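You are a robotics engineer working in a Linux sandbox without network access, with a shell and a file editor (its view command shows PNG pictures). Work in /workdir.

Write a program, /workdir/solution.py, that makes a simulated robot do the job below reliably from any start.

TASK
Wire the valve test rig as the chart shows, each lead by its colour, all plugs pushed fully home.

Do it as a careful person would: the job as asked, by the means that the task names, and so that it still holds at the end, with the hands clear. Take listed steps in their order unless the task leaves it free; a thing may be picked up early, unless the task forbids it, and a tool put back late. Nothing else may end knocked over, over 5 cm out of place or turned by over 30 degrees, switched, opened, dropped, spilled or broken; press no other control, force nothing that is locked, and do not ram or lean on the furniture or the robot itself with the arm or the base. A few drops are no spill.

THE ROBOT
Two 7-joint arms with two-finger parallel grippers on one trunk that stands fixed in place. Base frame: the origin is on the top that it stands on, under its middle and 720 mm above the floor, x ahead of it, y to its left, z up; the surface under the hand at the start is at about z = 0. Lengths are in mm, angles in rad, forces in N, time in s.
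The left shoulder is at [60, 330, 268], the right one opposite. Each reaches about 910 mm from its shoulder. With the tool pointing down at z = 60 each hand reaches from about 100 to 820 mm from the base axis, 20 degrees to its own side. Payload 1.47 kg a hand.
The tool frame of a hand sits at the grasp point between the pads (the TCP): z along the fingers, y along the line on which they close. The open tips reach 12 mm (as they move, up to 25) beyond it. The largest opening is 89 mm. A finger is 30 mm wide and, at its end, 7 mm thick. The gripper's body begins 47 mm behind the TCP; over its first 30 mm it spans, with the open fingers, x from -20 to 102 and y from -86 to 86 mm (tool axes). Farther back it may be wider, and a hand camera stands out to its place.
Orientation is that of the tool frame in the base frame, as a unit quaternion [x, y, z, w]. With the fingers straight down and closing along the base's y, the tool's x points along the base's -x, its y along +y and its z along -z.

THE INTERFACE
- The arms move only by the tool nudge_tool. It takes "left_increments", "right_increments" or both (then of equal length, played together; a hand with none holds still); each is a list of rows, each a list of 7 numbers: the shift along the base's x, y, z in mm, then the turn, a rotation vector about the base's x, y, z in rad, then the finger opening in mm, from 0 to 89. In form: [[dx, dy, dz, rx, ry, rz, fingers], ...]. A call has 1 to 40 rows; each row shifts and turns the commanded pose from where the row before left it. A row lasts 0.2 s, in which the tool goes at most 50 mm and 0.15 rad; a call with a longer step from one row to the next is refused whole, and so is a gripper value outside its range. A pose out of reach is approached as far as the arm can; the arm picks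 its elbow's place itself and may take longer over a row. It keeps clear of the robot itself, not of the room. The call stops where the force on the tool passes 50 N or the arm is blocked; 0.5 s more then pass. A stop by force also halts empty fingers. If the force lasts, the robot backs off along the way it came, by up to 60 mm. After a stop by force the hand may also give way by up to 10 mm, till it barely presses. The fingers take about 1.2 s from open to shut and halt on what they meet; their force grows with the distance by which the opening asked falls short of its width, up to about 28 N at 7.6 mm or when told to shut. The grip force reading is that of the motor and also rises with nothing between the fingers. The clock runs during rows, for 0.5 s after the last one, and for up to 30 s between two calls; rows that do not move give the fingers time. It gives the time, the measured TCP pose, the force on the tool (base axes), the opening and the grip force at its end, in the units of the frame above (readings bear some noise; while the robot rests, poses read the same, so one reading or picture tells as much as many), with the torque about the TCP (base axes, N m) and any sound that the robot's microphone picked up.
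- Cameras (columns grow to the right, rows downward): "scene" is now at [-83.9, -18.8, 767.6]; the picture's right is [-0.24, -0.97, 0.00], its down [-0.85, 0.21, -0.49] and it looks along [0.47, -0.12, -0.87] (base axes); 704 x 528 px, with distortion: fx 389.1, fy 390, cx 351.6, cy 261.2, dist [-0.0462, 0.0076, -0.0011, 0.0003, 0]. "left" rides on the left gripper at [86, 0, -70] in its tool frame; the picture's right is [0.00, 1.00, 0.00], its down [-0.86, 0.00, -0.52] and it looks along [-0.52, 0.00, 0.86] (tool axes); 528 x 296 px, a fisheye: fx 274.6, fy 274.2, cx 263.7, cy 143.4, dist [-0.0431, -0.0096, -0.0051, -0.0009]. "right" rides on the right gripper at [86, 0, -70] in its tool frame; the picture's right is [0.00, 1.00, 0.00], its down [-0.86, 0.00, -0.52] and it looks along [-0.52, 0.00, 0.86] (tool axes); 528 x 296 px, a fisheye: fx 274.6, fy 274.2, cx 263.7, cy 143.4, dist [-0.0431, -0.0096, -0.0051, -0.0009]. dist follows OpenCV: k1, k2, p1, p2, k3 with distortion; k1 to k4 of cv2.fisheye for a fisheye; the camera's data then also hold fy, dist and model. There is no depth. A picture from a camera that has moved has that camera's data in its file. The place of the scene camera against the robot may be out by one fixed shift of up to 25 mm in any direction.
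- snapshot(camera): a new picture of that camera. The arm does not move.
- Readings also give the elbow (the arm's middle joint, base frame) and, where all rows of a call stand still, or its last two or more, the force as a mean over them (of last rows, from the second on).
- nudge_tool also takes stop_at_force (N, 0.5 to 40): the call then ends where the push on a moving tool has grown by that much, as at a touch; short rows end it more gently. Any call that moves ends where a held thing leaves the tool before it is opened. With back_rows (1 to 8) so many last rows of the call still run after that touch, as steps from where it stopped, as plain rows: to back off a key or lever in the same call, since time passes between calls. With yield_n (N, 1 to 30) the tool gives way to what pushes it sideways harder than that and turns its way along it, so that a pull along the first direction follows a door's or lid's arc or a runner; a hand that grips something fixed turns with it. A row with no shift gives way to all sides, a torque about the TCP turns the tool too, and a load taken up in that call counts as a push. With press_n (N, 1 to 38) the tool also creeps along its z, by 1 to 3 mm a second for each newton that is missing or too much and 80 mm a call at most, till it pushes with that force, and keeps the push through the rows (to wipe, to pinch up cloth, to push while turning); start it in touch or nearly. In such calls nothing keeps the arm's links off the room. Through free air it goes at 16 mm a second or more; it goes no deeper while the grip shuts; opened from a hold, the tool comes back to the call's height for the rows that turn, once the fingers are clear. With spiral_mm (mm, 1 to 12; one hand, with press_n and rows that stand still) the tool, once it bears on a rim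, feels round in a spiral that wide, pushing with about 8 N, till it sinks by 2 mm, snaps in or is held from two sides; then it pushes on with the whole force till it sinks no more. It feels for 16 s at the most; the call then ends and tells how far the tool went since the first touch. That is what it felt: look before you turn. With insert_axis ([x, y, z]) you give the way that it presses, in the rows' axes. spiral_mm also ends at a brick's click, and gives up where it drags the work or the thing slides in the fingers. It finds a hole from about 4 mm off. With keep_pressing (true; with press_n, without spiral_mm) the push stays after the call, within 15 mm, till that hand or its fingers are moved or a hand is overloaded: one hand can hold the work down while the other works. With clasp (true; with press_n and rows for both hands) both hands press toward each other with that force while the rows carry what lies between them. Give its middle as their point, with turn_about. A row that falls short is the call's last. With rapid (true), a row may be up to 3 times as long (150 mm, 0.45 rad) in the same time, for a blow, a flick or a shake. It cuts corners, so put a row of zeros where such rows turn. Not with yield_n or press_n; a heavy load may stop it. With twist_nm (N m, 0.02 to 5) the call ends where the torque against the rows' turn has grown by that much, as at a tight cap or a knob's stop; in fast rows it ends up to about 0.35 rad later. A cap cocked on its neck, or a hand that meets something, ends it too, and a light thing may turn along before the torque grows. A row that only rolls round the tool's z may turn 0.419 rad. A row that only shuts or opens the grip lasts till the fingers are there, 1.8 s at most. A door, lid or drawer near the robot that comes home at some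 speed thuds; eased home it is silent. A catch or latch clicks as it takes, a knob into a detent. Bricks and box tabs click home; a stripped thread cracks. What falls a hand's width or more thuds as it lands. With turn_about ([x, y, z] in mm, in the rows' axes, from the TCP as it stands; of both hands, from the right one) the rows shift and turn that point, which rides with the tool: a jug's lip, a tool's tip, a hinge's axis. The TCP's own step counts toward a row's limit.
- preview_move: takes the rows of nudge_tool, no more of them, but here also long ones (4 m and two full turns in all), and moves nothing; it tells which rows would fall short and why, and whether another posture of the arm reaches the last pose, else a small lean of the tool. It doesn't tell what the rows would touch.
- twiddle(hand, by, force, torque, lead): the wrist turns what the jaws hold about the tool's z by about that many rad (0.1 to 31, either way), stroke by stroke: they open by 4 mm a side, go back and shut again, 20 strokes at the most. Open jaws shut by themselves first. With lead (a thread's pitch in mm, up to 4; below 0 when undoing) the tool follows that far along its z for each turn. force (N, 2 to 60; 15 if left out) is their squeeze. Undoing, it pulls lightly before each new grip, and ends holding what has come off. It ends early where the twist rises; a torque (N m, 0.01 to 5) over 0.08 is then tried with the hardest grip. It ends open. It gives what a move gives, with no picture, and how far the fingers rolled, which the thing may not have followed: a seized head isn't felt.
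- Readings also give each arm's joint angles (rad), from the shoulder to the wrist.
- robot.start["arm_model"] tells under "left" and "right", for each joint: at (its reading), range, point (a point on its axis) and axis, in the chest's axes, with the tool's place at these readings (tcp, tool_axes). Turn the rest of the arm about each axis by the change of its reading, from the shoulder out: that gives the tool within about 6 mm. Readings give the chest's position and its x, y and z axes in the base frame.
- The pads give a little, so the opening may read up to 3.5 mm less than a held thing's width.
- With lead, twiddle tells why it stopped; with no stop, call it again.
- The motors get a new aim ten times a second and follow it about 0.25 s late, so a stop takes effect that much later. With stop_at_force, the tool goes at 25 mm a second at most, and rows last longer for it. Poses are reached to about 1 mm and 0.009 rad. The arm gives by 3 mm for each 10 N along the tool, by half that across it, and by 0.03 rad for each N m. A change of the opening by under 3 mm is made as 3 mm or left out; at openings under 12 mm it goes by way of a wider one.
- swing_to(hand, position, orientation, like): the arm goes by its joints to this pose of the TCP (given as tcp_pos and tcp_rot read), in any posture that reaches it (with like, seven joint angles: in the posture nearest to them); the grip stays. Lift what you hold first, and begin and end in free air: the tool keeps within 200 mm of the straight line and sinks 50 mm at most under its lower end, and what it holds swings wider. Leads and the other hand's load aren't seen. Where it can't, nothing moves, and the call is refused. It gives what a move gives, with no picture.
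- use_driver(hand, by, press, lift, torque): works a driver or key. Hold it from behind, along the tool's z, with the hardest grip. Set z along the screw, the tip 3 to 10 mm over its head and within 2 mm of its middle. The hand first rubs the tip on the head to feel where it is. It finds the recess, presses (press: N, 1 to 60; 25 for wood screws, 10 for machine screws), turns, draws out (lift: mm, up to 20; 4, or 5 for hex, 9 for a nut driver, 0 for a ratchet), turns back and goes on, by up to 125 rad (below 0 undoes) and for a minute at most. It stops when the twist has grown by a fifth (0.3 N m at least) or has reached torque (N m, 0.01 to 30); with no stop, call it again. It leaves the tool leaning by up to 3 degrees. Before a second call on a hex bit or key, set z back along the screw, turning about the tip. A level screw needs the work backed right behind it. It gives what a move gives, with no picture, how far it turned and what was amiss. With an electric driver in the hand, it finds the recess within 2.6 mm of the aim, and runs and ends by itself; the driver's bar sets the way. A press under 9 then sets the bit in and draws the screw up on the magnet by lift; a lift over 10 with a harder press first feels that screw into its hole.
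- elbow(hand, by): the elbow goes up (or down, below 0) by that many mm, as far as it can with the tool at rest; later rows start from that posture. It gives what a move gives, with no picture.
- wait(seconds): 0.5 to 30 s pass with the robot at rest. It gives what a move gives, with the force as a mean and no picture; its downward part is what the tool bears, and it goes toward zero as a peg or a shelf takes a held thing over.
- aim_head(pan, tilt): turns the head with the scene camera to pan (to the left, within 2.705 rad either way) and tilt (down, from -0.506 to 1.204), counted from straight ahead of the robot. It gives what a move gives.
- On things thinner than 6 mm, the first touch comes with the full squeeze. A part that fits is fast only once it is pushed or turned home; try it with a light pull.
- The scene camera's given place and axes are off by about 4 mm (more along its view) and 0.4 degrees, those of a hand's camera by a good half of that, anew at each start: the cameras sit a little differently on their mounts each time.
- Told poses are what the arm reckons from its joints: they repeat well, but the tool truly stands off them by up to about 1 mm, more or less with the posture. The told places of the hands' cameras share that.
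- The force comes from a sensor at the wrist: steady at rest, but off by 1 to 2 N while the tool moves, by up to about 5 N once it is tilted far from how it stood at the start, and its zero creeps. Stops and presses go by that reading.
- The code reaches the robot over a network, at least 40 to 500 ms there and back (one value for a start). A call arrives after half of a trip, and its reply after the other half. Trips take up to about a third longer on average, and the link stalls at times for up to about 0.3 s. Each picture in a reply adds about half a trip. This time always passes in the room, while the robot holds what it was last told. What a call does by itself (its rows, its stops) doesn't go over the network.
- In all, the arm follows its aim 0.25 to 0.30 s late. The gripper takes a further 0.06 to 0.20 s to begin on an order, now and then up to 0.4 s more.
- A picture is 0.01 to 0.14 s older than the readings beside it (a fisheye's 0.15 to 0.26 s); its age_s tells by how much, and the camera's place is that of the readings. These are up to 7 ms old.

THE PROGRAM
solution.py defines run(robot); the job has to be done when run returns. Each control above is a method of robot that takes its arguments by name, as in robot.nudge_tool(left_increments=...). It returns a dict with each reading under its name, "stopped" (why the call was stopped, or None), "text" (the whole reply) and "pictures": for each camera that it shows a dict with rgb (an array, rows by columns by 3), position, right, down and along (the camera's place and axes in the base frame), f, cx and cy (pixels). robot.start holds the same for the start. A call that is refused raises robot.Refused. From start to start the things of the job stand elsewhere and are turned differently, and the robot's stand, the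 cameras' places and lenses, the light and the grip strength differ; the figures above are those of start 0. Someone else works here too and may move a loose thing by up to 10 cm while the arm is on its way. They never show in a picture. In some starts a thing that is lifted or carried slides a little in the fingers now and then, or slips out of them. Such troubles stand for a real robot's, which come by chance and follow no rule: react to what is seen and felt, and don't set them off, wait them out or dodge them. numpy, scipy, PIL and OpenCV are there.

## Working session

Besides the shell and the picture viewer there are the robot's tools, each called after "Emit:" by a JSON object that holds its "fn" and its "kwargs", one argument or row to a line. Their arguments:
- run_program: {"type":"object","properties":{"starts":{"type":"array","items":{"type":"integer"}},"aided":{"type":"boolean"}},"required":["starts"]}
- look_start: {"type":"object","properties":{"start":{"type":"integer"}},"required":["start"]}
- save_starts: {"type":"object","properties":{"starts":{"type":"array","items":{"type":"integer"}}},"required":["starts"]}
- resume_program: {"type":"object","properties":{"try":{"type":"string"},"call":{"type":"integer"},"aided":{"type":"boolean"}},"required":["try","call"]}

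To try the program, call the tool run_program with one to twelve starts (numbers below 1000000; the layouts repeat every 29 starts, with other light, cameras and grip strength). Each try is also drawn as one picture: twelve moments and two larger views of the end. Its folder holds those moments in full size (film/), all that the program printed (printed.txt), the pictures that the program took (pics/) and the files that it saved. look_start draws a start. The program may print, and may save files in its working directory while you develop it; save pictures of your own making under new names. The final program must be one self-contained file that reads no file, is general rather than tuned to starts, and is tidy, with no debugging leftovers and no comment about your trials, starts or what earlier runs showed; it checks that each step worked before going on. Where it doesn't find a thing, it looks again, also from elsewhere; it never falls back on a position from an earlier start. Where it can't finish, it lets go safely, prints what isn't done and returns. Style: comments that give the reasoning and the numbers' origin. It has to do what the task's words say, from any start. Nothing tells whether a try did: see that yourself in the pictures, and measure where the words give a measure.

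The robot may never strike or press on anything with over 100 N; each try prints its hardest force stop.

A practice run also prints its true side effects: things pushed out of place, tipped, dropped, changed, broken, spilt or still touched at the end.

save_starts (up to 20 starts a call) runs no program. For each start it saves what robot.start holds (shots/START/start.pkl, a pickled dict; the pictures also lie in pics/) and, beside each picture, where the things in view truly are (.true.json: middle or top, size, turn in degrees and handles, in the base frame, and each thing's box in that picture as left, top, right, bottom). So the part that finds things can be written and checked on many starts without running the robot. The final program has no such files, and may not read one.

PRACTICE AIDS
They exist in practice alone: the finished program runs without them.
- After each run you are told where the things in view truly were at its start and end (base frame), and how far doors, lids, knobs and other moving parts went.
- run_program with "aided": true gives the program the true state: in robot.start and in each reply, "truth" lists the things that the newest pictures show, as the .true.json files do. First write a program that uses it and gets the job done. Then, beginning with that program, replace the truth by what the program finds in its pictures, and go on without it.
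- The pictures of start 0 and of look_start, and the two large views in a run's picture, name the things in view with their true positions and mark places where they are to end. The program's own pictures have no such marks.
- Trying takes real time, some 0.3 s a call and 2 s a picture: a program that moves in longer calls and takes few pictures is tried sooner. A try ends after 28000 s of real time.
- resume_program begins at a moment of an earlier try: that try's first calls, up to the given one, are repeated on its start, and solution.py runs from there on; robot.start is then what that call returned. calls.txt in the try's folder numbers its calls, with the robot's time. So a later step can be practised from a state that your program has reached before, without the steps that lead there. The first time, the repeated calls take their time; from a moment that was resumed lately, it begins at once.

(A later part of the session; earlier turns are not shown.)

Emit:
{"fn": "run_program", "kwargs": {
  "starts": [16,22,9,19],
  "aided": true
}}

```text
start 16: the program ran to its end; ended at 1479 s after 998 calls; force stops 0; side effects: none; picture: runs/026_start16/film.png
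truly, at the start (base frame, mm): black lead middle [252.0, -381.0, 3.0]; black plug middle [268.0, -193.0, 8.0], turned 5.0 degrees; black plug middle [234.0, -568.0, 8.0], turned 37.0 degrees; black lead middle [147.0, 1.0, 3.0]; black plug middle [121.0, -185.0, 8.0], turned 156.0 degrees; black plug middle [172.0, 188.0, 8.0], turned 164.0 degrees; red lead middle [342.0, 92.0, 3.0]; red plug middle [343.0, -86.0, 7.0], turned 175.0 degrees; red plug middle [337.0, 271.0, 7.0], turned 166.0 degrees; red lead middle [174.0, -351.0, 3.0]; red plug middle [210.0, -177.0, 7.0], turned 43.0 degrees; red plug middle [136.0, -525.0, 7.0], turned 29.0 degrees; teal lead middle [289.0, 167.0, 3.0]; teal plug middle [280.0, -13.0, 7.0], turned 15.0 degrees; teal plug middle [296.0, 347.0, 7.0], turned 172.0 degrees; yellow lead middle [324.0, -300.0, 3.0]
truly, at the end (base frame, mm): black lead middle [270.0, -294.0, 23.0]; black plug middle [369.0, -205.0, 40.0], turned 85.0 degrees; black plug middle [369.0, -365.0, 40.0], turned -92.0 degrees; black lead middle [278.0, -9.0, 23.0]; black plug middle [369.0, -115.0, 40.0], turned 163.0 degrees; black plug middle [369.0, 90.0, 40.0], turned 84.0 degrees; red lead middle [266.0, 26.0, 27.0]; red plug middle [359.0, -26.0, 40.0], turned 94.0 degrees; red plug middle [359.0, 45.0, 40.0], turned 88.0 degrees; red lead middle [269.0, -248.0, 25.0]; red plug middle [359.0, -160.0, 40.0], turned 86.0 degrees; red plug middle [359.0, -320.0, 40.0], turned -93.0 degrees; teal lead middle [289.0, 55.0, 28.0]; teal plug middle [361.0, -70.0, 40.0], turned -174.0 degrees; teal plug middle [361.0, 177.0, 40.0], turned -84.0 degrees; yellow lead middle [281.0, -346.0, 22.0]
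LIGHT: a finger came down on something
VALVE A HEAT: no room for the fingers
VALVE B HEAT: a finger came down on something
All twelve plugs are home.

start 22: the program ran to its end; ended at 1304 s after 975 calls; force stops 0; side effects: none; picture: runs/026_start22/film.png
truly, at the start (base frame, mm): black lead middle [172.0, -187.0, 3.0]; black plug middle [193.0, 2.0, 8.0], turned 0.0 degrees; black plug middle [166.0, -374.0, 8.0], turned 78.0 degrees; black lead middle [167.0, 127.0, 3.0]; black plug middle [150.0, -60.0, 8.0], turned 161.0 degrees; black plug middle [182.0, 316.0, 8.0], turned 167.0 degrees; red lead middle [383.0, 166.0, 3.0]; red plug middle [393.0, -12.0, 7.0], turned 166.0 degrees; red plug middle [370.0, 344.0, 7.0], turned 171.0 degrees; red lead middle [205.0, -270.0, 3.0]; red plug middle [194.0, -92.0, 7.0], turned 63.0 degrees; red plug middle [215.0, -448.0, 7.0], turned 43.0 degrees; teal lead middle [389.0, 283.0, 4.0]; teal plug middle [376.0, 105.0, 7.0], turned 90.0 degrees; teal plug middle [374.0, 462.0, 7.0], turned 179.0 degrees; yellow lead middle [340.0, -195.0, 3.0]
truly, at the end (base frame, mm): black lead middle [318.0, -183.0, 34.0]; black plug middle [419.0, -106.0, 40.0], turned 86.0 degrees; black plug middle [419.0, -265.0, 40.0], turned 97.0 degrees; black lead middle [327.0, 91.0, 25.0]; black plug middle [419.0, -15.0, 40.0], turned 104.0 degrees; black plug middle [419.0, 189.0, 40.0], turned -88.0 degrees; red lead middle [347.0, 148.0, 26.0]; red plug middle [409.0, 74.0, 40.0], turned -91.0 degrees; red plug middle [409.0, 145.0, 40.0], turned -90.0 degrees; red lead middle [321.0, -151.0, 27.0]; red plug middle [409.0, -61.0, 40.0], turned -76.0 degrees; red plug middle [409.0, -221.0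, 40.0], turned -90.0 degrees; teal lead middle [369.0, 141.0, 40.0]; teal plug middle [411.0, 30.0, 40.0], turned 90.0 degrees; teal plug middle [411.0, 276.0, 40.0], turned -87.0 degrees; yellow lead middle [343.0, -242.0, 23.0]
VALVE B HEAT: no room for the fingers
VALVE A HEAT: no room for the fingers
VALVE B HEAT: no room for the fingers
VALVE B DRIVE: no room for the fingers
VALVE B DRIVE: no room for the fingers
LIGHT: the left arm was held up
LIGHT: no room for the fingers
VALVE B DRIVE: no room for the fingers
All twelve plugs are home.

start 9: the program ran to its end; ended at 1448 s after 1138 calls; force stops 0; side effects: none; picture: runs/026_start9/film.png
truly, at the start (base frame, mm): black lead middle [252.0, -153.0, 3.0]; black plug middle [230.0, 34.0, 8.0], turned 16.0 degrees; black plug middle [272.0, -341.0, 8.0], turned 49.0 degrees; black lead middle [180.0, 377.0, 3.0]; black plug middle [174.0, 189.0, 8.0], turned 163.0 degrees; black plug middle [183.0, 566.0, 8.0], turned 170.0 degrees; red lead middle [352.0, 404.0, 3.0]; red plug middle [332.0, 228.0, 7.0], turned 168.0 degrees; red plug middle [370.0, 582.0, 7.0], turned 159.0 degrees; red lead middle [162.0, -80.0, 3.0]; red plug middle [144.0, 97.0, 7.0], turned 61.0 degrees; red plug middle [178.0, -258.0, 7.0], turned 46.0 degrees; teal lead middle [257.0, 334.0, 3.0]; teal plug middle [248.0, 153.0, 7.0], turned 15.0 degrees; teal plug middle [264.0, 514.0, 7.0], turned 172.0 degrees; yellow lead middle [345.0, -128.0, 3.0]
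truly, at the end (base frame, mm): black lead middle [270.0, -44.0, 24.0]; black plug middle [369.0, 44.0, 40.0], turned -85.0 degrees; black plug middle [369.0, -116.0, 40.0], turned -89.0 degrees; black lead middle [278.0, 237.0, 32.0]; black plug middle [369.0, 134.0, 40.0], turned 90.0 degrees; black plug middle [369.0, 339.0, 40.0], turned 90.0 degrees; red lead middle [286.0, 282.0, 32.0]; red plug middle [359.0, 225.0, 40.0], turned -90.0 degrees; red plug middle [359.0, 294.0, 40.0], turned 88.0 degrees; red lead middle [269.0, 2.0, 28.0]; red plug middle [359.0, 89.0, 40.0], turned 80.0 degrees; red plug middle [359.0, -71.0, 40.0], turned 96.0 degrees; teal lead middle [288.0, 304.0, 26.0]; teal plug middle [361.0, 180.0, 40.0], turned 102.0 degrees; teal plug middle [361.0, 427.0, 40.0], turned -86.0 degrees; yellow lead middle [278.0, -106.0, 23.0]
HEAT A: the left arm was held up
HEAT A: the left arm was held up
LIGHT: the lead is not where it was seen
DRIVE A: a finger came down on something
HEAT A: no room for the fingers
All twelve plugs are home.

start 19: the program ran to its end; ended at 1699 s after 1045 calls; force stops 1, the hardest at 50 N; side effects: none; picture: runs/026_start19/film.png
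truly, at the start (base frame, mm): black lead middle [252.0, -441.0, 3.0]; black plug middle [268.0, -253.0, 8.0], turned 2.0 degrees; black plug middle [236.0, -629.0, 8.0], turned 13.0 degrees; black lead middle [119.0, -49.0, 3.0]; black plug middle [80.0, -233.0, 8.0], turned 153.0 degrees; black plug middle [155.0, 136.0, 8.0], turned 160.0 degrees; red lead middle [342.0, -51.0, 3.0]; red plug middle [342.0, -228.0, 7.0], turned 175.0 degrees; red plug middle [340.0, 128.0, 7.0], turned 165.0 degrees; red lead middle [189.0, -326.0, 3.0]; red plug middle [203.0, -149.0, 7.0], turned 51.0 degrees; red plug middle [174.0, -504.0, 7.0], turned 36.0 degrees; teal lead middle [325.0, 124.0, 3.0]; teal plug middle [286.0, -53.0, 7.0], turned 6.0 degrees; teal plug middle [363.0, 300.0, 7.0], turned 162.0 degrees; yellow lead middle [291.0, -342.0, 3.0]
truly, at the end (base frame, mm): black lead middle [272.0, -349.0, 24.0]; black plug middle [369.0, -256.0, 40.0], turned 88.0 degrees; black plug middle [369.0, -416.0, 40.0], turned -90.0 degrees; black lead middle [281.0, -52.0, 30.0]; black plug middle [369.0, -165.0, 40.0], turned -92.0 degrees; black plug middle [369.0, 40.0, 40.0], turned -90.0 degrees; red lead middle [264.0, -46.0, 24.0]; red plug middle [359.0, -76.0, 40.0], turned 90.0 degrees; red plug middle [359.0, -5.0, 40.0], turned 91.0 degrees; red lead middle [269.0, -298.0, 25.0]; red plug middle [359.0, -211.0, 40.0], turned 86.0 degrees; red plug middle [359.0, -371.0, 40.0], turned 125.0 degrees; teal lead middle [286.0, 0.0, 33.0]; teal plug middle [361.0, -120.0, 40.0], turned 93.0 degrees; teal plug middle [361.0, 127.0, 40.0], turned -89.0 degrees; yellow lead middle [277.0, -403.0, 25.0]
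HEAT A: the right arm was held up
TRIGGER: a finger came down on something
HEAT A: a finger came down on something
LIGHT: the left arm was held up
VALVE A DRIVE: no way on for the left arm
All twelve plugs are home.
```

```bash
cd /workdir && for s in 16 22 9 19; do echo == $s; grep -E "^(DO|PRINT|INSPECT)|REFUSED" runs/026_start$s/log.txt | cut -c1-200; done
```

```text
== 16
DO 40 tow left HEAT A socket [374.1 -25.5  40. ] aim [0. 0. 0.] [-47.  279.7  29.1  50.   32.1   0. ] [-258.6  176.6   29.1  146.8   32.1    0. ]
DO 74 tow left TRIGGER socket [ 374.4 -250.5   40. ] aim [0. 0. 0.] [-64.1 -30.1  29.1 291.4  32.1   0. ] [-87.2 -21.9  29.1 274.2  32.1   0. ]
DO 107 connect right HEAT A socket [374.1 -25.5  40. ] aim [0. 0. 0.] [-71.6  62.   27.1 -30.   10.    0. ]
DO 148 connect left TRIGGER socket [ 374.4 -250.5   40. ] aim [0. 0. 0.] [-90.   14.2  27.1  95.7  10.    0. ]
DO 197 tow left CAMERA TRIGGER socket [ 374.7 -453.    40. ] aim [0.3 0.1 0.1] [ -56.  -234.1   29.1  -68.3   32.1    0. ] [ -96.1 -274.1   29.1  -68.3   32.1    0. ]
DO 230 connect left DRIVE B socket [ 374.4 -205.5   40. ] aim [0.3 0.1 0.1] [-108.1  -66.2   27.1   87.9   10.     0. ]
DO 285 tow right CAMERA TRIGGER socket [ 374.7 -453.    40. ] aim [ 0.2 -0.  -0.1] [ -72.4 -314.8   26.3  126.6    5.7    0. ] [ -96.4 -322.8   26.3  126.6    5.7    0. ]
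DO 316 connect right LIGHT socket [374.1 -70.5  40. ] aim [ 0.2 -0.  -0.1] [-93.2 140.1  27.1 -91.4  10.    0. ]
PRINT LIGHT: a finger came down on something
DO 341 tow left LIGHT socket [374.1 -70.5  40. ] aim [0.2 0.2 0. ] [-93.2 173.5  26.3  85.6   5.7   0. ] [-85.1 213.5  26.3  85.6   5.7   0. ]
DO 370 connect right LIGHT socket [374.1 -70.5  40. ] aim [ 0.2 -0.  -0.1] [-89.1 175.8  27.1 -96.4  10.    0. ]
DO 416 connect right DRIVE A socket [ 374.2 -115.5   40. ] aim [-0.6 -0.  -0. ] [-249.7  -29.7   27.1  -95.    10.     0. ]
DO 468 connect left HEAT B socket [ 374.3 -160.5   40. ] aim [0.2 0.2 0. ] [-164.8  -49.5   27.1   77.9   10.     0. ]
DO 514 connect left VALVE A HEAT socket [374.   44.5  40. ] aim [0.3 0.3 0.1] [-199.9  273.    27.8   72.9   14.     0. ]
PRINT VALVE A HEAT: no room for the fingers
DO 529 tow left VALVE A HEAT socket [374.   44.5  40. ] aim [0.3 0.3 0.1] [-228.8  189.4   26.3  259.1    5.7    0. ] [-221.9   69.5   26.3  274.6    5.7    0. ]
DO 563 tow left VALVE A HEAT socket [374.   44.5  40. ] aim [0.3 0.3 0.1] [-239.1  163.1   29.1  264.3   32.1    0. ] [-216.5  138.9   29.1  289.5   32.1    0. ] BODY
DO 595 tow right VALVE B HEAT socket [ 374.5 -320.5   40. ] aim [-0.3 -0.1 -0.1] [-215.7 -274.9   29.1 -152.9   32.1    0. ] [-191.7 -283.1   29.1 -154.9   32.1    0. ] BODY
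PRINT VALVE B HEAT: a finger came down on something
DO 618 tow right VALVE B HEAT socket [ 374.5 -320.5   40. ] aim [-0.3 -0.1 -0.1] [-203.5 -242.9   29.1  106.3   32.1    0. ] [-181.6 -266.8   29.1   66.2   32.1    0. ]
635 travel<tow swing_to REFUSED it found no way there; nothing moved 1.25,0.76,-2.19,3.05,0.99,1.37,0.15
DO 650 connect right VALVE B HEAT socket [ 374.5 -320.5   40. ] aim [-0.3 -0.1 -0.1] [-191.4 -288.4   27.1 -105.    10.     0. ]
DO 710 connect left VALVE A DRIVE socket [373.9  89.5  40. ] aim [0.3 0.3 0.1] [-214.7  275.4   27.1  110.    10.     0. ]
DO 765 connect right VALVE B DRIVE socket [ 374.6 -365.5   40. ] aim [-0.7  0.1 -0.1] [-148.2 -344.5   27.8  -88.6   14.     0. ]
DO 821 connect left LIGHT POWER socket [373.8 177.   40. ] aim [0.2 0.4 0. ] [-120.1  343.7   27.1   77.9   10.     0. ]
DO 866 connect right CAMERA TRIGGER socket [ 374.7 -453.    40. ] aim [-0.6  0.  -0.1] [ -78.5 -345.1   27.1  -52.9   10.     0. ]
DO 914 connect left VALVE A HEAT socket [374.   44.5  40. ] aim [ 0.2  0.5 -0.1] [-219.2  131.    27.8   82.8   14.     0. ]
INSPECT VALVE A DRIVE True
INSPECT VALVE A HEAT True
INSPECT LIGHT POWER True
INSPECT DRIVE A True
INSPECT HEAT A True
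INSPECT LIGHT True
INSPECT DRIVE B True
INSPECT HEAT B True
INSPECT TRIGGER True
INSPECT VALVE B DRIVE True
INSPECT VALVE B HEAT True
INSPECT CAMERA TRIGGER True
PRINT All twelve plugs are home.
== 22
DO 39 tow left HEAT A socket [423.   74.7  40. ] aim [0. 0. 0.] [-35.4  73.1  29.1  38.3  32.1   0. ] [-121.1  111.8   29.1   89.9   32.1    0. ]
DO 69 connect right HEAT A socket [423.   74.7  40. ] aim [0. 0. 0.] [-156.1   83.4   27.1 -140.    10.     0. ]
DO 115 connect left TRIGGER socket [ 422.7 -150.2   40. ] aim [0. 0. 0.] [-86.8  12.4  27.1  92.1  10.    0. ]
DO 164 connect left DRIVE B socket [ 422.8 -105.2   40. ] aim [ 0.1 -0.2 -0.2] [-230.8   19.9   27.1   84.3   10.     0. ]
DO 215 connect right DRIVE A socket [422.9 -15.3  40. ] aim [ 0.1 -0.2  0.2] [-270.3   -3.6   27.1  -93.6   10.     0. ]
DO 267 connect left HEAT B socket [422.8 -60.2  40. ] aim [-0.4 -0.4 -0.3] [-228.7  -63.3   27.1   91.4   10.     0. ]
DO 312 connect right VALVE B HEAT socket [ 422.6 -220.2   40. ] aim [ 1.1 -0.3 -0. ] [-217.5 -273.4   27.1  -92.9   10.     0. ]
PRINT VALVE B HEAT: no room for the fingers
DO 335 connect left VALVE A HEAT socket [423.1 144.7  40. ] aim [-0.5 -0.4 -0.1] [-62.5 366.2  27.8 105.   14.    0. ]
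PRINT VALVE A HEAT: no room for the fingers
DO 350 tow left VALVE B HEAT socket [ 422.6 -220.2   40. ] aim [-0.5 -0.4 -0.1] [-203.2 -204.5   26.3   83.     5.7    0. ] [-179.2 -212.4   26.3   83.     5.7    0. ]
DO 379 connect right VALVE B HEAT socket [ 422.6 -220.2   40. ] aim [ 1.1 -0.3 -0. ] [-180.4 -283.5   27.1  -85.7   10.     0. ]
PRINT VALVE B HEAT: no room for the fingers
DO 400 connect left VALVE A DRIVE socket [423.2 189.7  40. ] aim [-0.5 -0.4 -0.1] [-228.6  268.8   27.1  115.7   10.     0. ]
DO 455 connect right VALVE B DRIVE socket [ 422.5 -265.2   40. ] aim [ 1.1 -0.3 -0. ] [-193.8 -264.2   27.8 -107.9   14.     0. ]
PRINT VALVE B DRIVE: no room for the fingers
DO 478 tow left VALVE B DRIVE socket [ 422.5 -265.2   40. ] aim [-0.3 -0.3 -0.2] [-201.6 -129.1   26.3   59.8    5.7    0. ] [-146.5   55.5   26.3   46.4    5.7    0. ]
DO 509 connect right VALVE B DRIVE socket [ 422.5 -265.2   40. ] aim [ 1.1 -0.3 -0. ] [-209.8  -69.9   27.8 -141.4   14.     0. ]
PRINT VALVE B DRIVE: no room for the fingers
DO 524 connect left LIGHT POWER socket [423.3 277.2  40. ] aim [-0.3 -0.3 -0.2] [-51.5 486.   27.1  92.1  10.    0. ]
DO 569 tow left LIGHT socket [423.   29.7  40. ] aim [-0.5 -0.3 -0.1] [-130.8  249.3   26.3  -68.8    5.7    0. ] [-170.1  401.4   26.3  -83.8    5.7    0. ]
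PRINT LIGHT: the left arm was held up
DO 612 connect right LIGHT socket [423.   29.7  40. ] aim [ 1.1 -0.3 -0. ] [-102.3  109.3   27.1  -64.3   10.     0. ]
PRINT LIGHT: no room for the fingers
DO 627 tow right LIGHT socket [423.   29.7  40. ] aim [ 1.1 -0.3 -0. ] [-136.2  225.4   26.3  -77.     5.7    0. ] [-192.6  361.3   26.3  -73.5    5.7    0. ]
DO 662 connect left VALVE A HEAT socket [423.1 144.7  40. ] aim [-0.5 -0.3 -0.1] [-57.9 379.7  27.8 105.   14.    0. ]
DO 707 connect right CAMERA TRIGGER socket [ 422.4 -352.7   40. ] aim [ 1.1 -0.3 -0. ] [ -85.3 -317.2   27.1  -88.6   10.     0. ]
DO 754 connect left LIGHT socket [423.   29.7  40. ] aim [-0.7 -0.3 -0.1] [-150.5  208.1   27.1   97.1   10.     0. ]
DO 798 connect left VALVE B HEAT socket [ 422.6 -220.2   40. ] aim [-1.7 -0.3 -0. ] [-197.9 -209.7   27.1  -88.6   10.     0. ]
DO 844 connect right VALVE B DRIVE socket [ 422.5 -265.2   40. ] aim [ 1.3  0.  -0.2] [-156.5 -145.7   27.8 -104.3   14.     0. ]
PRINT VALVE B DRIVE: no room for the fingers
DO 859 tow left VALVE B DRIVE socket [ 422.5 -265.2   40. ] aim [-0.7 -0.4  0. ] [-162.5  -56.9   26.3  122.7    5.7    0. ] [-201.9   15.5   26.3  136.6    5.7    0. ]
DO 890 connect right VALVE B DRIVE socket [ 422.5 -265.2   40. ] aim [ 1.3  0.  -0.2] [-196.2  -35.3   27.8 -112.8   14.     0. ]
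INSPECT VALVE A DRIVE True
INSPECT VALVE A HEAT True
INSPECT LIGHT POWER True
INSPECT DRIVE A True
INSPECT HEAT A True
INSPECT LIGHT True
INSPECT DRIVE B True
INSPECT HEAT B True
INSPECT TRIGGER True
INSPECT VALVE B DRIVE True
INSPECT VALVE B HEAT True
INSPECT CAMERA TRIGGER True
PRINT All twelve plugs are home.
== 9
DO 49 tow left HEAT A socket [373.8 224.5  40. ] aim [0. 0. 0.] [-41.8 122.9  29.1 -44.9  32.1   0. ] [-66.7  65.5  29.1 -14.8  32.1   0. ] BODY
59 travel<take swing_to REFUSED it found no way there; nothing moved 1.68,-1.08,-1.35,3.05,1.26,-0.78,1.15
PRINT HEAT A: the left arm was held up
DO 73 tow left HEAT A socket [373.8 224.5  40. ] aim [0. 0. 0.] [-41.6 123.3  29.1 -44.2  32.1   0. ] [-66.5  66.   29.1 -14.5  32.1   0. ] BODY
82 travel<take swing_to REFUSED it found no way there; nothing moved 1.71,-1.14,-1.37,3.05,1.25,-0.84,1.15
PRINT HEAT A: the left arm was held up
DO 96 tow left HEAT A socket [373.8 224.5  40. ] aim [0. 0. 0.] [-41.5 119.   29.1  44.2  32.1   0. ] [-159.6  126.3   29.1   84.3   32.1    0. ] BODY
DO 132 tow right TRIGGER socket [374.2  -0.5  40. ] aim [0. 0. 0.] [ -29.4 -148.5   29.1  330.6   32.1    0. ] [ -83.1 -106.9   29.1  279.    32.1    0. ]
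155 park<let_go swing_to REFUSED it found no way there; nothing moved 0.80,0.18,0.42,1.95,-0.33,1.54,-0.40
DO 163 connect left TRIGGER socket [374.2  -0.5  40. ] aim [0. 0. 0.] [-112.5  -36.    27.1  106.4   10.     0. ]
DO 228 tow right CAMERA TRIGGER socket [ 374.5 -203.    40. ] aim [0. 0. 0.] [ -62.5 -327.2   26.3  -52.6    5.7    0. ] [-102.5 -303.2   26.3  -52.6    5.7    0. ]
DO 257 connect left DRIVE B socket [374.1  44.5  40. ] aim [-0.8 -0.  -0.2] [-141.6  -98.3   27.1   95.7   10.     0. ]
DO 317 tow left LIGHT socket [373.9 179.5  40. ] aim [-1.2 -0.  -0.2] [-125.2   45.4   26.3   86.4    5.7    0. ] [-149.3   37.4   26.3   86.4    5.7    0. ] BODY
PRINT LIGHT: the lead is not where it was seen
DO 337 connect left LIGHT socket [373.9 179.5  40. ] aim [-1.2 -0.  -0.2] [-124.2   51.3   27.1  -92.9   10.     0. ]
DO 402 connect left DRIVE A socket [374.  134.5  40. ] aim [-1.3  0.  -0.1] [-199.    97.4   27.1  -92.9   10.     0. ]
PRINT DRIVE A: a finger came down on something
DO 432 tow left DRIVE A socket [374.  134.5  40. ] aim [-1.3  0.  -0.1] [-201.2  314.5   26.3   86.7    5.7    0. ] [-177.6  306.5   26.3   80.6    5.7    0. ]
DO 467 tow left DRIVE A socket [374.  134.5  40. ] aim [-1.3  0.  -0.1] [-199.4  161.9   29.1   83.7   32.1    0. ] [-144.3  138.1   29.1   66.6   32.1    0. ]
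DO 502 connect left HEAT B socket [374.   89.5  40. ] aim [-1.3  0.  -0.1] [-229.9  -24.2   27.1   95.    10.     0. ]
DO 550 connect left VALVE A HEAT socket [373.7 294.5  40. ] aim [-1.4  0.2  0. ] [-39.3 431.   27.8  60.7  14.    0. ]
DO 601 tow right VALVE B HEAT socket [374.3 -70.5  40. ] aim [0. 0. 0.] [-184.  -245.7   26.3 -108.9    5.7    0. ] [-191.9 -205.7   26.3 -108.9    5.7    0. ]
DO 630 connect right VALVE B HEAT socket [374.3 -70.5  40. ] aim [0. 0. 0.] [-206.8 -249.    27.1 -105.7   10.     0. ]
DO 676 connect left VALVE A DRIVE socket [373.7 339.5  40. ] aim [-0.8  0.  -0. ] [-160.4  401.4   27.1  102.1   10.     0. ]
DO 734 connect right VALVE B DRIVE socket [ 374.3 -115.5   40. ] aim [ 0.5  0.  -0. ] [-125.4 -348.7   27.8  -77.1   14.     0. ]
DO 802 connect left LIGHT POWER socket [373.5 427.   40. ] aim [-1.3  0.   0.1] [-114.7  348.2   27.1   80.7   10.     0. ]
DO 852 connect right CAMERA TRIGGER socket [ 374.5 -203.    40. ] aim [ 0.5 -0.1  0.2] [ -68.8 -352.    27.1  -47.1   10.     0. ]
DO 895 connect left HEAT A socket [373.8 224.5  40. ] aim [-1.4  0.   0. ] [-186.1  122.5   27.1  -77.1   10.     0. ]
PRINT HEAT A: no room for the fingers
DO 916 connect left DRIVE A socket [374.  134.5  40. ] aim [-1.4  0.   0. ] [-171.8   66.5   27.1  -95.    10.     0. ]
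DO 985 tow left HEAT A socket [373.8 224.5  40. ] aim [-1.2 -0.1  0.1] [-189.   158.5   26.3   89.5    5.7    0. ] [-181.1  134.5   26.3   89.5    5.7    0. ]
DO 1026 connect left HEAT A socket [373.8 224.5  40. ] aim [-1.2 -0.1  0.1] [-184.2   98.2   27.1  -82.2   10.     0. ]
INSPECT VALVE A DRIVE True
INSPECT VALVE A HEAT True
INSPECT LIGHT POWER True
INSPECT DRIVE A True
INSPECT HEAT A True
INSPECT LIGHT True
INSPECT DRIVE B True
INSPECT HEAT B True
INSPECT TRIGGER True
INSPECT VALVE B DRIVE True
INSPECT VALVE B HEAT True
INSPECT CAMERA TRIGGER True
PRINT All twelve plugs are home.
== 19
DO 48 tow right HEAT A socket [374.3 -75.9  40. ] aim [0. 0. 0.] [-35.4   4.1  29.1  38.6  32.1   0. ] [-120.9   27.3   29.1   90.2   32.1    0. ]
PRINT HEAT A: the right arm was held up
DO 69 tow right HEAT A socket [374.3 -75.9  40. ] aim [0. 0. 0.] [-35.4   4.1  29.1  38.6  32.1   0. ] [-120.9   27.3   29.1   90.2   32.1    0. ]
DO 112 tow left TRIGGER socket [ 375.2 -300.9   40. ] aim [0. 0. 0.] [-81.  -20.5  26.3 270.2   5.7   0. ] [-137.   -12.3   26.3  270.2    5.7    0. ]
PRINT TRIGGER: a finger came down on something
DO 139 tow left TRIGGER socket [ 375.2 -300.9   40. ] aim [0. 0. 0.] [-81.  -38.5  26.3 270.4   5.7   0. ] [-136.9  -14.3   26.3  270.4    5.7    0. ]
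142 approach<take swing_to REFUSED it found no way there; nothing moved 1.40,0.38,-0.22,1.68,0.14,0.99,2.70
DO 172 connect right HEAT A socket [374.3 -75.9  40. ] aim [0. 0. 0.] [-109.7  -22.    27.1 -107.1   10.     0. ]
PRINT HEAT A: a finger came down on something
DO 199 connect right TRIGGER socket [ 375.2 -300.9   40. ] aim [0. 0. 0.] [-137.6   39.5   27.1   90.7   10.     0. ]
DO 254 connect right DRIVE B socket [ 375.  -255.9   40. ] aim [ 0.8  0.6 -0.1] [-109.5  -72.3   27.1   83.6   10.     0. ]
DO 313 connect left LIGHT socket [ 374.5 -120.9   40. ] aim [0. 0. 0.] [ -85.4  146.5   27.1 -102.9   10.     0. ]
PRINT LIGHT: the left arm was held up
DO 326 connect left LIGHT socket [ 374.5 -120.9   40. ] aim [0. 0. 0.] [ -86.2  146.6   27.1 -100.7   10.     0. ]
327 approach<take swing_to REFUSED it found no way there; nothing moved -0.35,-0.39,1.00,1.79,-1.31,0.54,-1.88
DO 385 tow right DRIVE A socket [ 374.7 -165.9   40. ] aim [ 1.4  0.9 -0.1] [-290.3  -25.2   29.1 -102.1   32.1    0. ] [-266.1   30.7   29.1 -102.1   32.1    0. ] BODY
DO 420 connect right DRIVE A socket [ 374.7 -165.9   40. ] aim [ 1.4  0.9 -0.1] [-266.2   22.4   27.1 -110.7   10.     0. ]
DO 480 connect right HEAT B socket [ 374.8 -210.9   40. ] aim [0.4 1.1 0.1] [-172.    31.2   27.1   85.7   10.     0. ]
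DO 542 tow left VALVE A HEAT socket [374.1  -5.9  40. ] aim [-1.   0.4 -0.3] [-61.1 123.3  26.3  49.5   5.7   0. ] [-198.2   85.3   26.3   20.2    5.7    0. ]
DO 573 connect left VALVE A HEAT socket [374.1  -5.9  40. ] aim [-1.   0.4 -0.3] [-79.  222.4  27.8  37.8  14.    0. ]
DO 616 connect right VALVE B HEAT socket [ 375.4 -370.9   40. ] aim [ 0.8  1.3 -0.1] [-199.6 -282.1   27.1 -100.7   10.     0. ]
DO 665 tow left VALVE A DRIVE socket [373.9  39.1  40. ] aim [-0.8  0.1 -0.3] [-232.9  203.6   26.3  262.2    5.7    0. ] [-224.7  259.6   26.3  262.2    5.7    0. ] BODY
PRINT VALVE A DRIVE: no way on for the left arm
DO 685 tow left VALVE A DRIVE socket [373.9  39.1  40. ] aim [-0.8  0.1 -0.3] [-235.   203.5   29.1  261.4   32.1    0. ] [-226.8  259.5   29.1  261.4   32.1    0. ] BODY
DO 719 connect left VALVE A DRIVE socket [373.9  39.1  40. ] aim [-0.8  0.1 -0.3] [-223.2  251.1   27.1   92.1   10.     0. ]
DO 773 connect right VALVE B DRIVE socket [ 375.6 -415.9   40. ] aim [0.7 1.2 0. ] [-145.9 -347.6   27.8  -82.9   14.     0. ]
DO 830 connect left LIGHT POWER socket [373.6 126.6  40. ] aim [ 0.   0.1 -0.1] [-200.6  194.4   27.1   63.6   10.     0. ]
DO 875 connect right CAMERA TRIGGER socket [ 375.9 -503.4   40. ] aim [0.5 1.  0.3] [ -95.  -304.6   27.1  -72.1   10.     0. ]
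DO 925 connect right HEAT A socket [374.3 -75.9  40. ] aim [0.1 0.8 0.5] [-160.1  -41.3   27.1  -65.    10.     0. ]
INSPECT VALVE A DRIVE True
INSPECT VALVE A HEAT True
INSPECT LIGHT POWER True
INSPECT DRIVE A True
INSPECT HEAT A True
INSPECT LIGHT True
INSPECT DRIVE B True
INSPECT HEAT B True
INSPECT TRIGGER True
INSPECT VALVE B DRIVE True
INSPECT VALVE B HEAT True
INSPECT CAMERA TRIGGER True
PRINT All twelve plugs are home.
```

View /workdir/runs/026_start19/film.png

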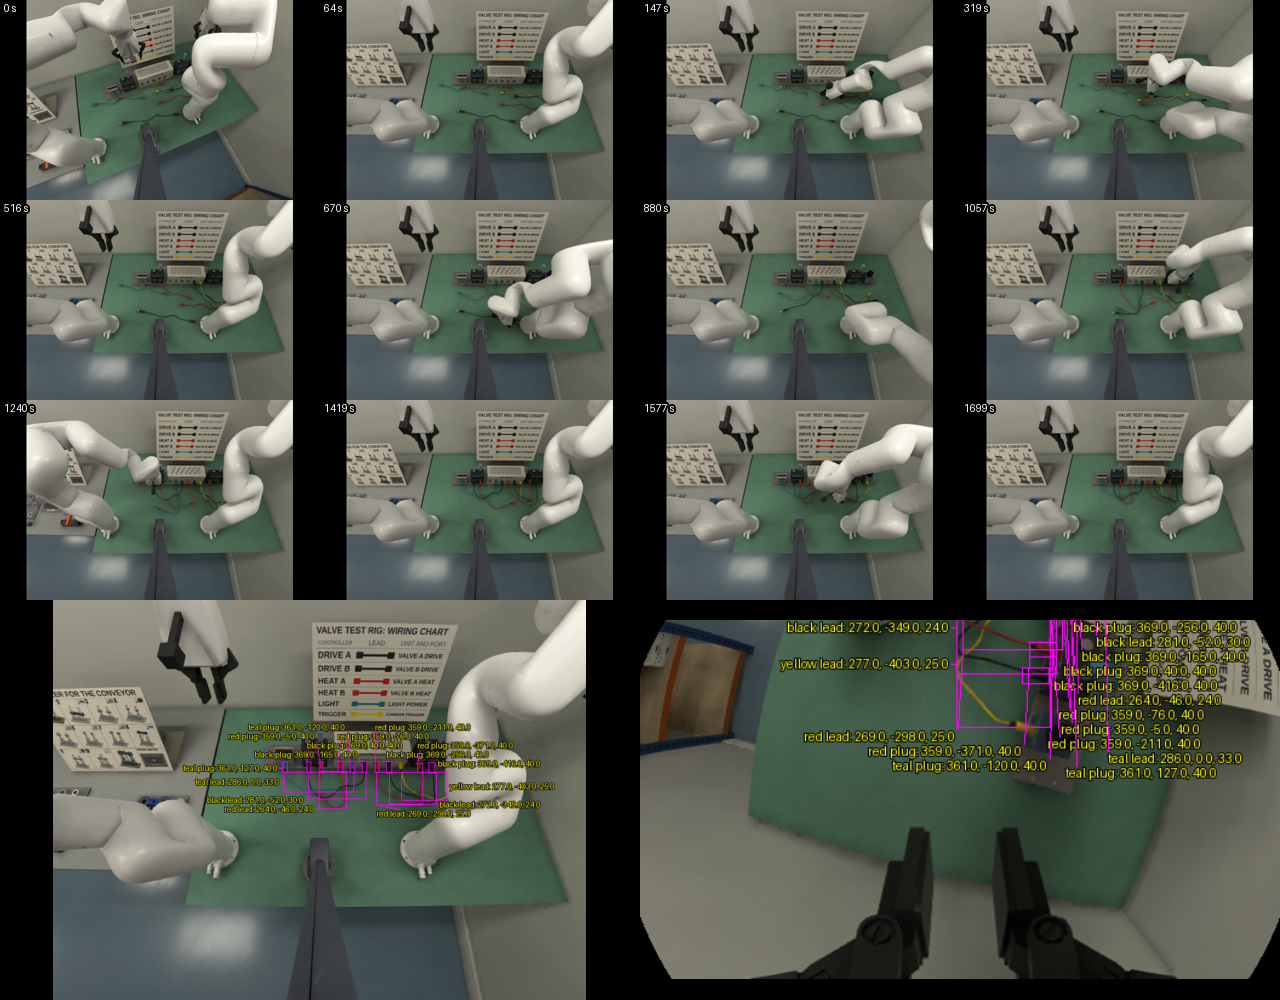

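```bash
cd /workdir && cat blk.sh; grep -n -iE "force|block|stopped" runs/026_start19/log.txt | grep -v "touch_down\|the push" | cut -c1-330 | head -20; echo; ./blk.sh 026_start19 48 | cut -c1-330; 
```

```text
#!/bin/bash
# blk.sh RUN N [pattern] : the log block of one action
awk "/^DO $2 /{f=1} /^SURVEY/{f=0} f" runs/$1/log.txt | grep -E "${3:-.}" | sed -E 's/ Q [-0-9.,]+//; s/ t[0-9]+ / /; s/\[ +/[/g; s/  +/ /g; s/stopped in row [0-9]+ \((left|right) hand\)/STOP/' | cut -c1-${W:-170}
60:57 t90 approach<take r swing  -> [ 344.  -183.3  118.5] [ 38.1  -0.6 -32.1] F [-1.2  0.1  1.7] M [4 0 5] op 27.2 g 0.0 gap 132 q4 3.04 q7 -2.48 Q 1.08,-0.83,-1.11,3.04,-1.48,0.38,-2.48  stopped (right hand): the force on the tool passed its limit at 50 N (the readings are fro

DO 48 tow right HEAT A socket [374.3 -75.9 40. ] aim [0. 0. 0.] [-35.4 4.1 29.1 38.6 32.1 0. ] [-120.9 27.3 29.1 90.2 32.1 0. ]
49 take<tow r nudge [0. 0. 0.] -> [279.8 -586.1 450.2] [-75.3 0.1 20.2] F [0.2 0. -0.1] M [3 4 8] op 27.2 g 0.2 gap 60 q4 1.42 q7 2.92 
50 approach<take r swing -> [284.4 -514.3 456.2] [6.1 0.2 12.2] F [0.2 -0.1 -0.2] M [1 5 3] op 27.2 g 0.0 gap 133 q4 1.72 q7 1.80 
51 approach<take r swing -> [262.2 -478.1 464.2] [92. 5.3 18.2] F [0.1 -0.1 0.2] M [1 2 -2] op 27.2 g 0.0 gap 40 q4 2.02 q7 0.62 
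52 approach<take r swing -> [281.7 -470.2 432.5] [-175.8 23.5 10.7] F [0.2 -0.2 0.5] M [3 4 -5] op 27.2 g 0.0 gap 65 q4 2.32 q7 -0.56 
53 approach<take r swing -> [355.5 -391.9 353.1] [-68. 23.7 -17.3] F [0.2 -0.6 0.2] M [6 3 0] op 27.2 g 0.1 gap 200 q4 2.62 q7 -1.73 
54 approach<take r swing -> [339.1 -184. 249.8] [38.9 0. -32. ] F [0.2 -0.4 -0.3] M [6 0 5] op 27.2 g 0.0 gap 115 q4 2.92 q7 -2.91 
55 approach<take r swing -> [339.3 -184.5 201.2] [38.4 0.1 -31.9] F [0. -0.3 0.1] M [3 0 4] op 27.2 g 0.0 gap 110 q4 3.00 q7 -2.81 
56 approach<take r swing -> [339. -184.4 152.3] [38.5 0.1 -31.9] F [0.2 -0.4 -0.2] M [6 1 5] op 27.2 g 0.0 gap 109 q4 3.05 q7 -2.66 
57 approach<take r swing -> [344. -183.3 118.5] [38.1 -0.6 -32.1] F [-1.2 0.1 1.7] M [4 0 5] op 27.2 g 0.0 gap 132 q4 3.04 q7 -2.48 stopped (right hand): the force on the
PRINT HEAT A: the right arm was held up
58 park<let_go r swing -> [343.5 -183.6 184.1] [38. -0.7 -32.2] F [0.1 -0.3 -0.2] M [5 -1 3] op 27.2 g 0.1 gap 116 q4 3.02 q7 -2.76 
59 park<let_go r swing -> [344.1 -183.7 250. ] [38. -0.8 -32. ] F [0.3 -0.2 -0.4] M [5 2 5] op 27.2 g 0.0 gap 104 q4 2.89 q7 -2.80 
60 park<let_go r swing -> [354.6 -405.6 358.3] [-69.7 23.9 -18.5] F [0.5 -0.6 0.2] M [5 7 -2] op 27.2 g 0.1 gap 202 q4 2.60 q7 -1.66 
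61 park<let_go r swing -> [265.4 -480.8 444.6] [-178.8 24.9 11.5] F [0.3 -0.3 0.3] M [2 5 -5] op 27.2 g 0.1 gap 73 q4 2.30 q7 -0.50 
62 park<let_go r swing -> [245.7 -475.6 476.3] [89.7 5.1 20. ] F [0.2 -0.1 0.2] M [0 3 -3] op 27.2 g 0.0 gap 33 q4 2.01 q7 0.65 
63 park<let_go r swing -> [278.9 -508.7 464.3] [4.5 -1. 13.4] F [0.3 0. 0.1] M [0 5 3] op 27.2 g 0.1 gap 129 q4 1.71 q7 1.79 
64 park<let_go r swing -> [280. -586.2 449.8] [-75.2 -0.1 20. ] F [0.1 0.3 -0.3] M [-1 3 7] op 27.2 g 0.1 gap 61 q4 1.42 q7 2.92 
65 scene_view<survey snap scene
66 survey<work l nudge [0. 0. 0.] -> [280.2 213.7 449.9] [-1.9 0.1 19.9] F [-0.2 -0.5 0. ] M [6 -2 -3] op 24.3 g 0.3 gap 229 q4 1.76 q7 -2.60 
67 survey<work snap left
68 survey<work r nudge [0. 0. 0.] -> [279.9 -586.2 449.8] [-75.1 -0.1 20. ] F [0.3 0.2 -0.3] M [0 5 8] op 27.2 g 0.0 gap 61 q4 1.42 q7 2.91 
69 survey<work snap right
```

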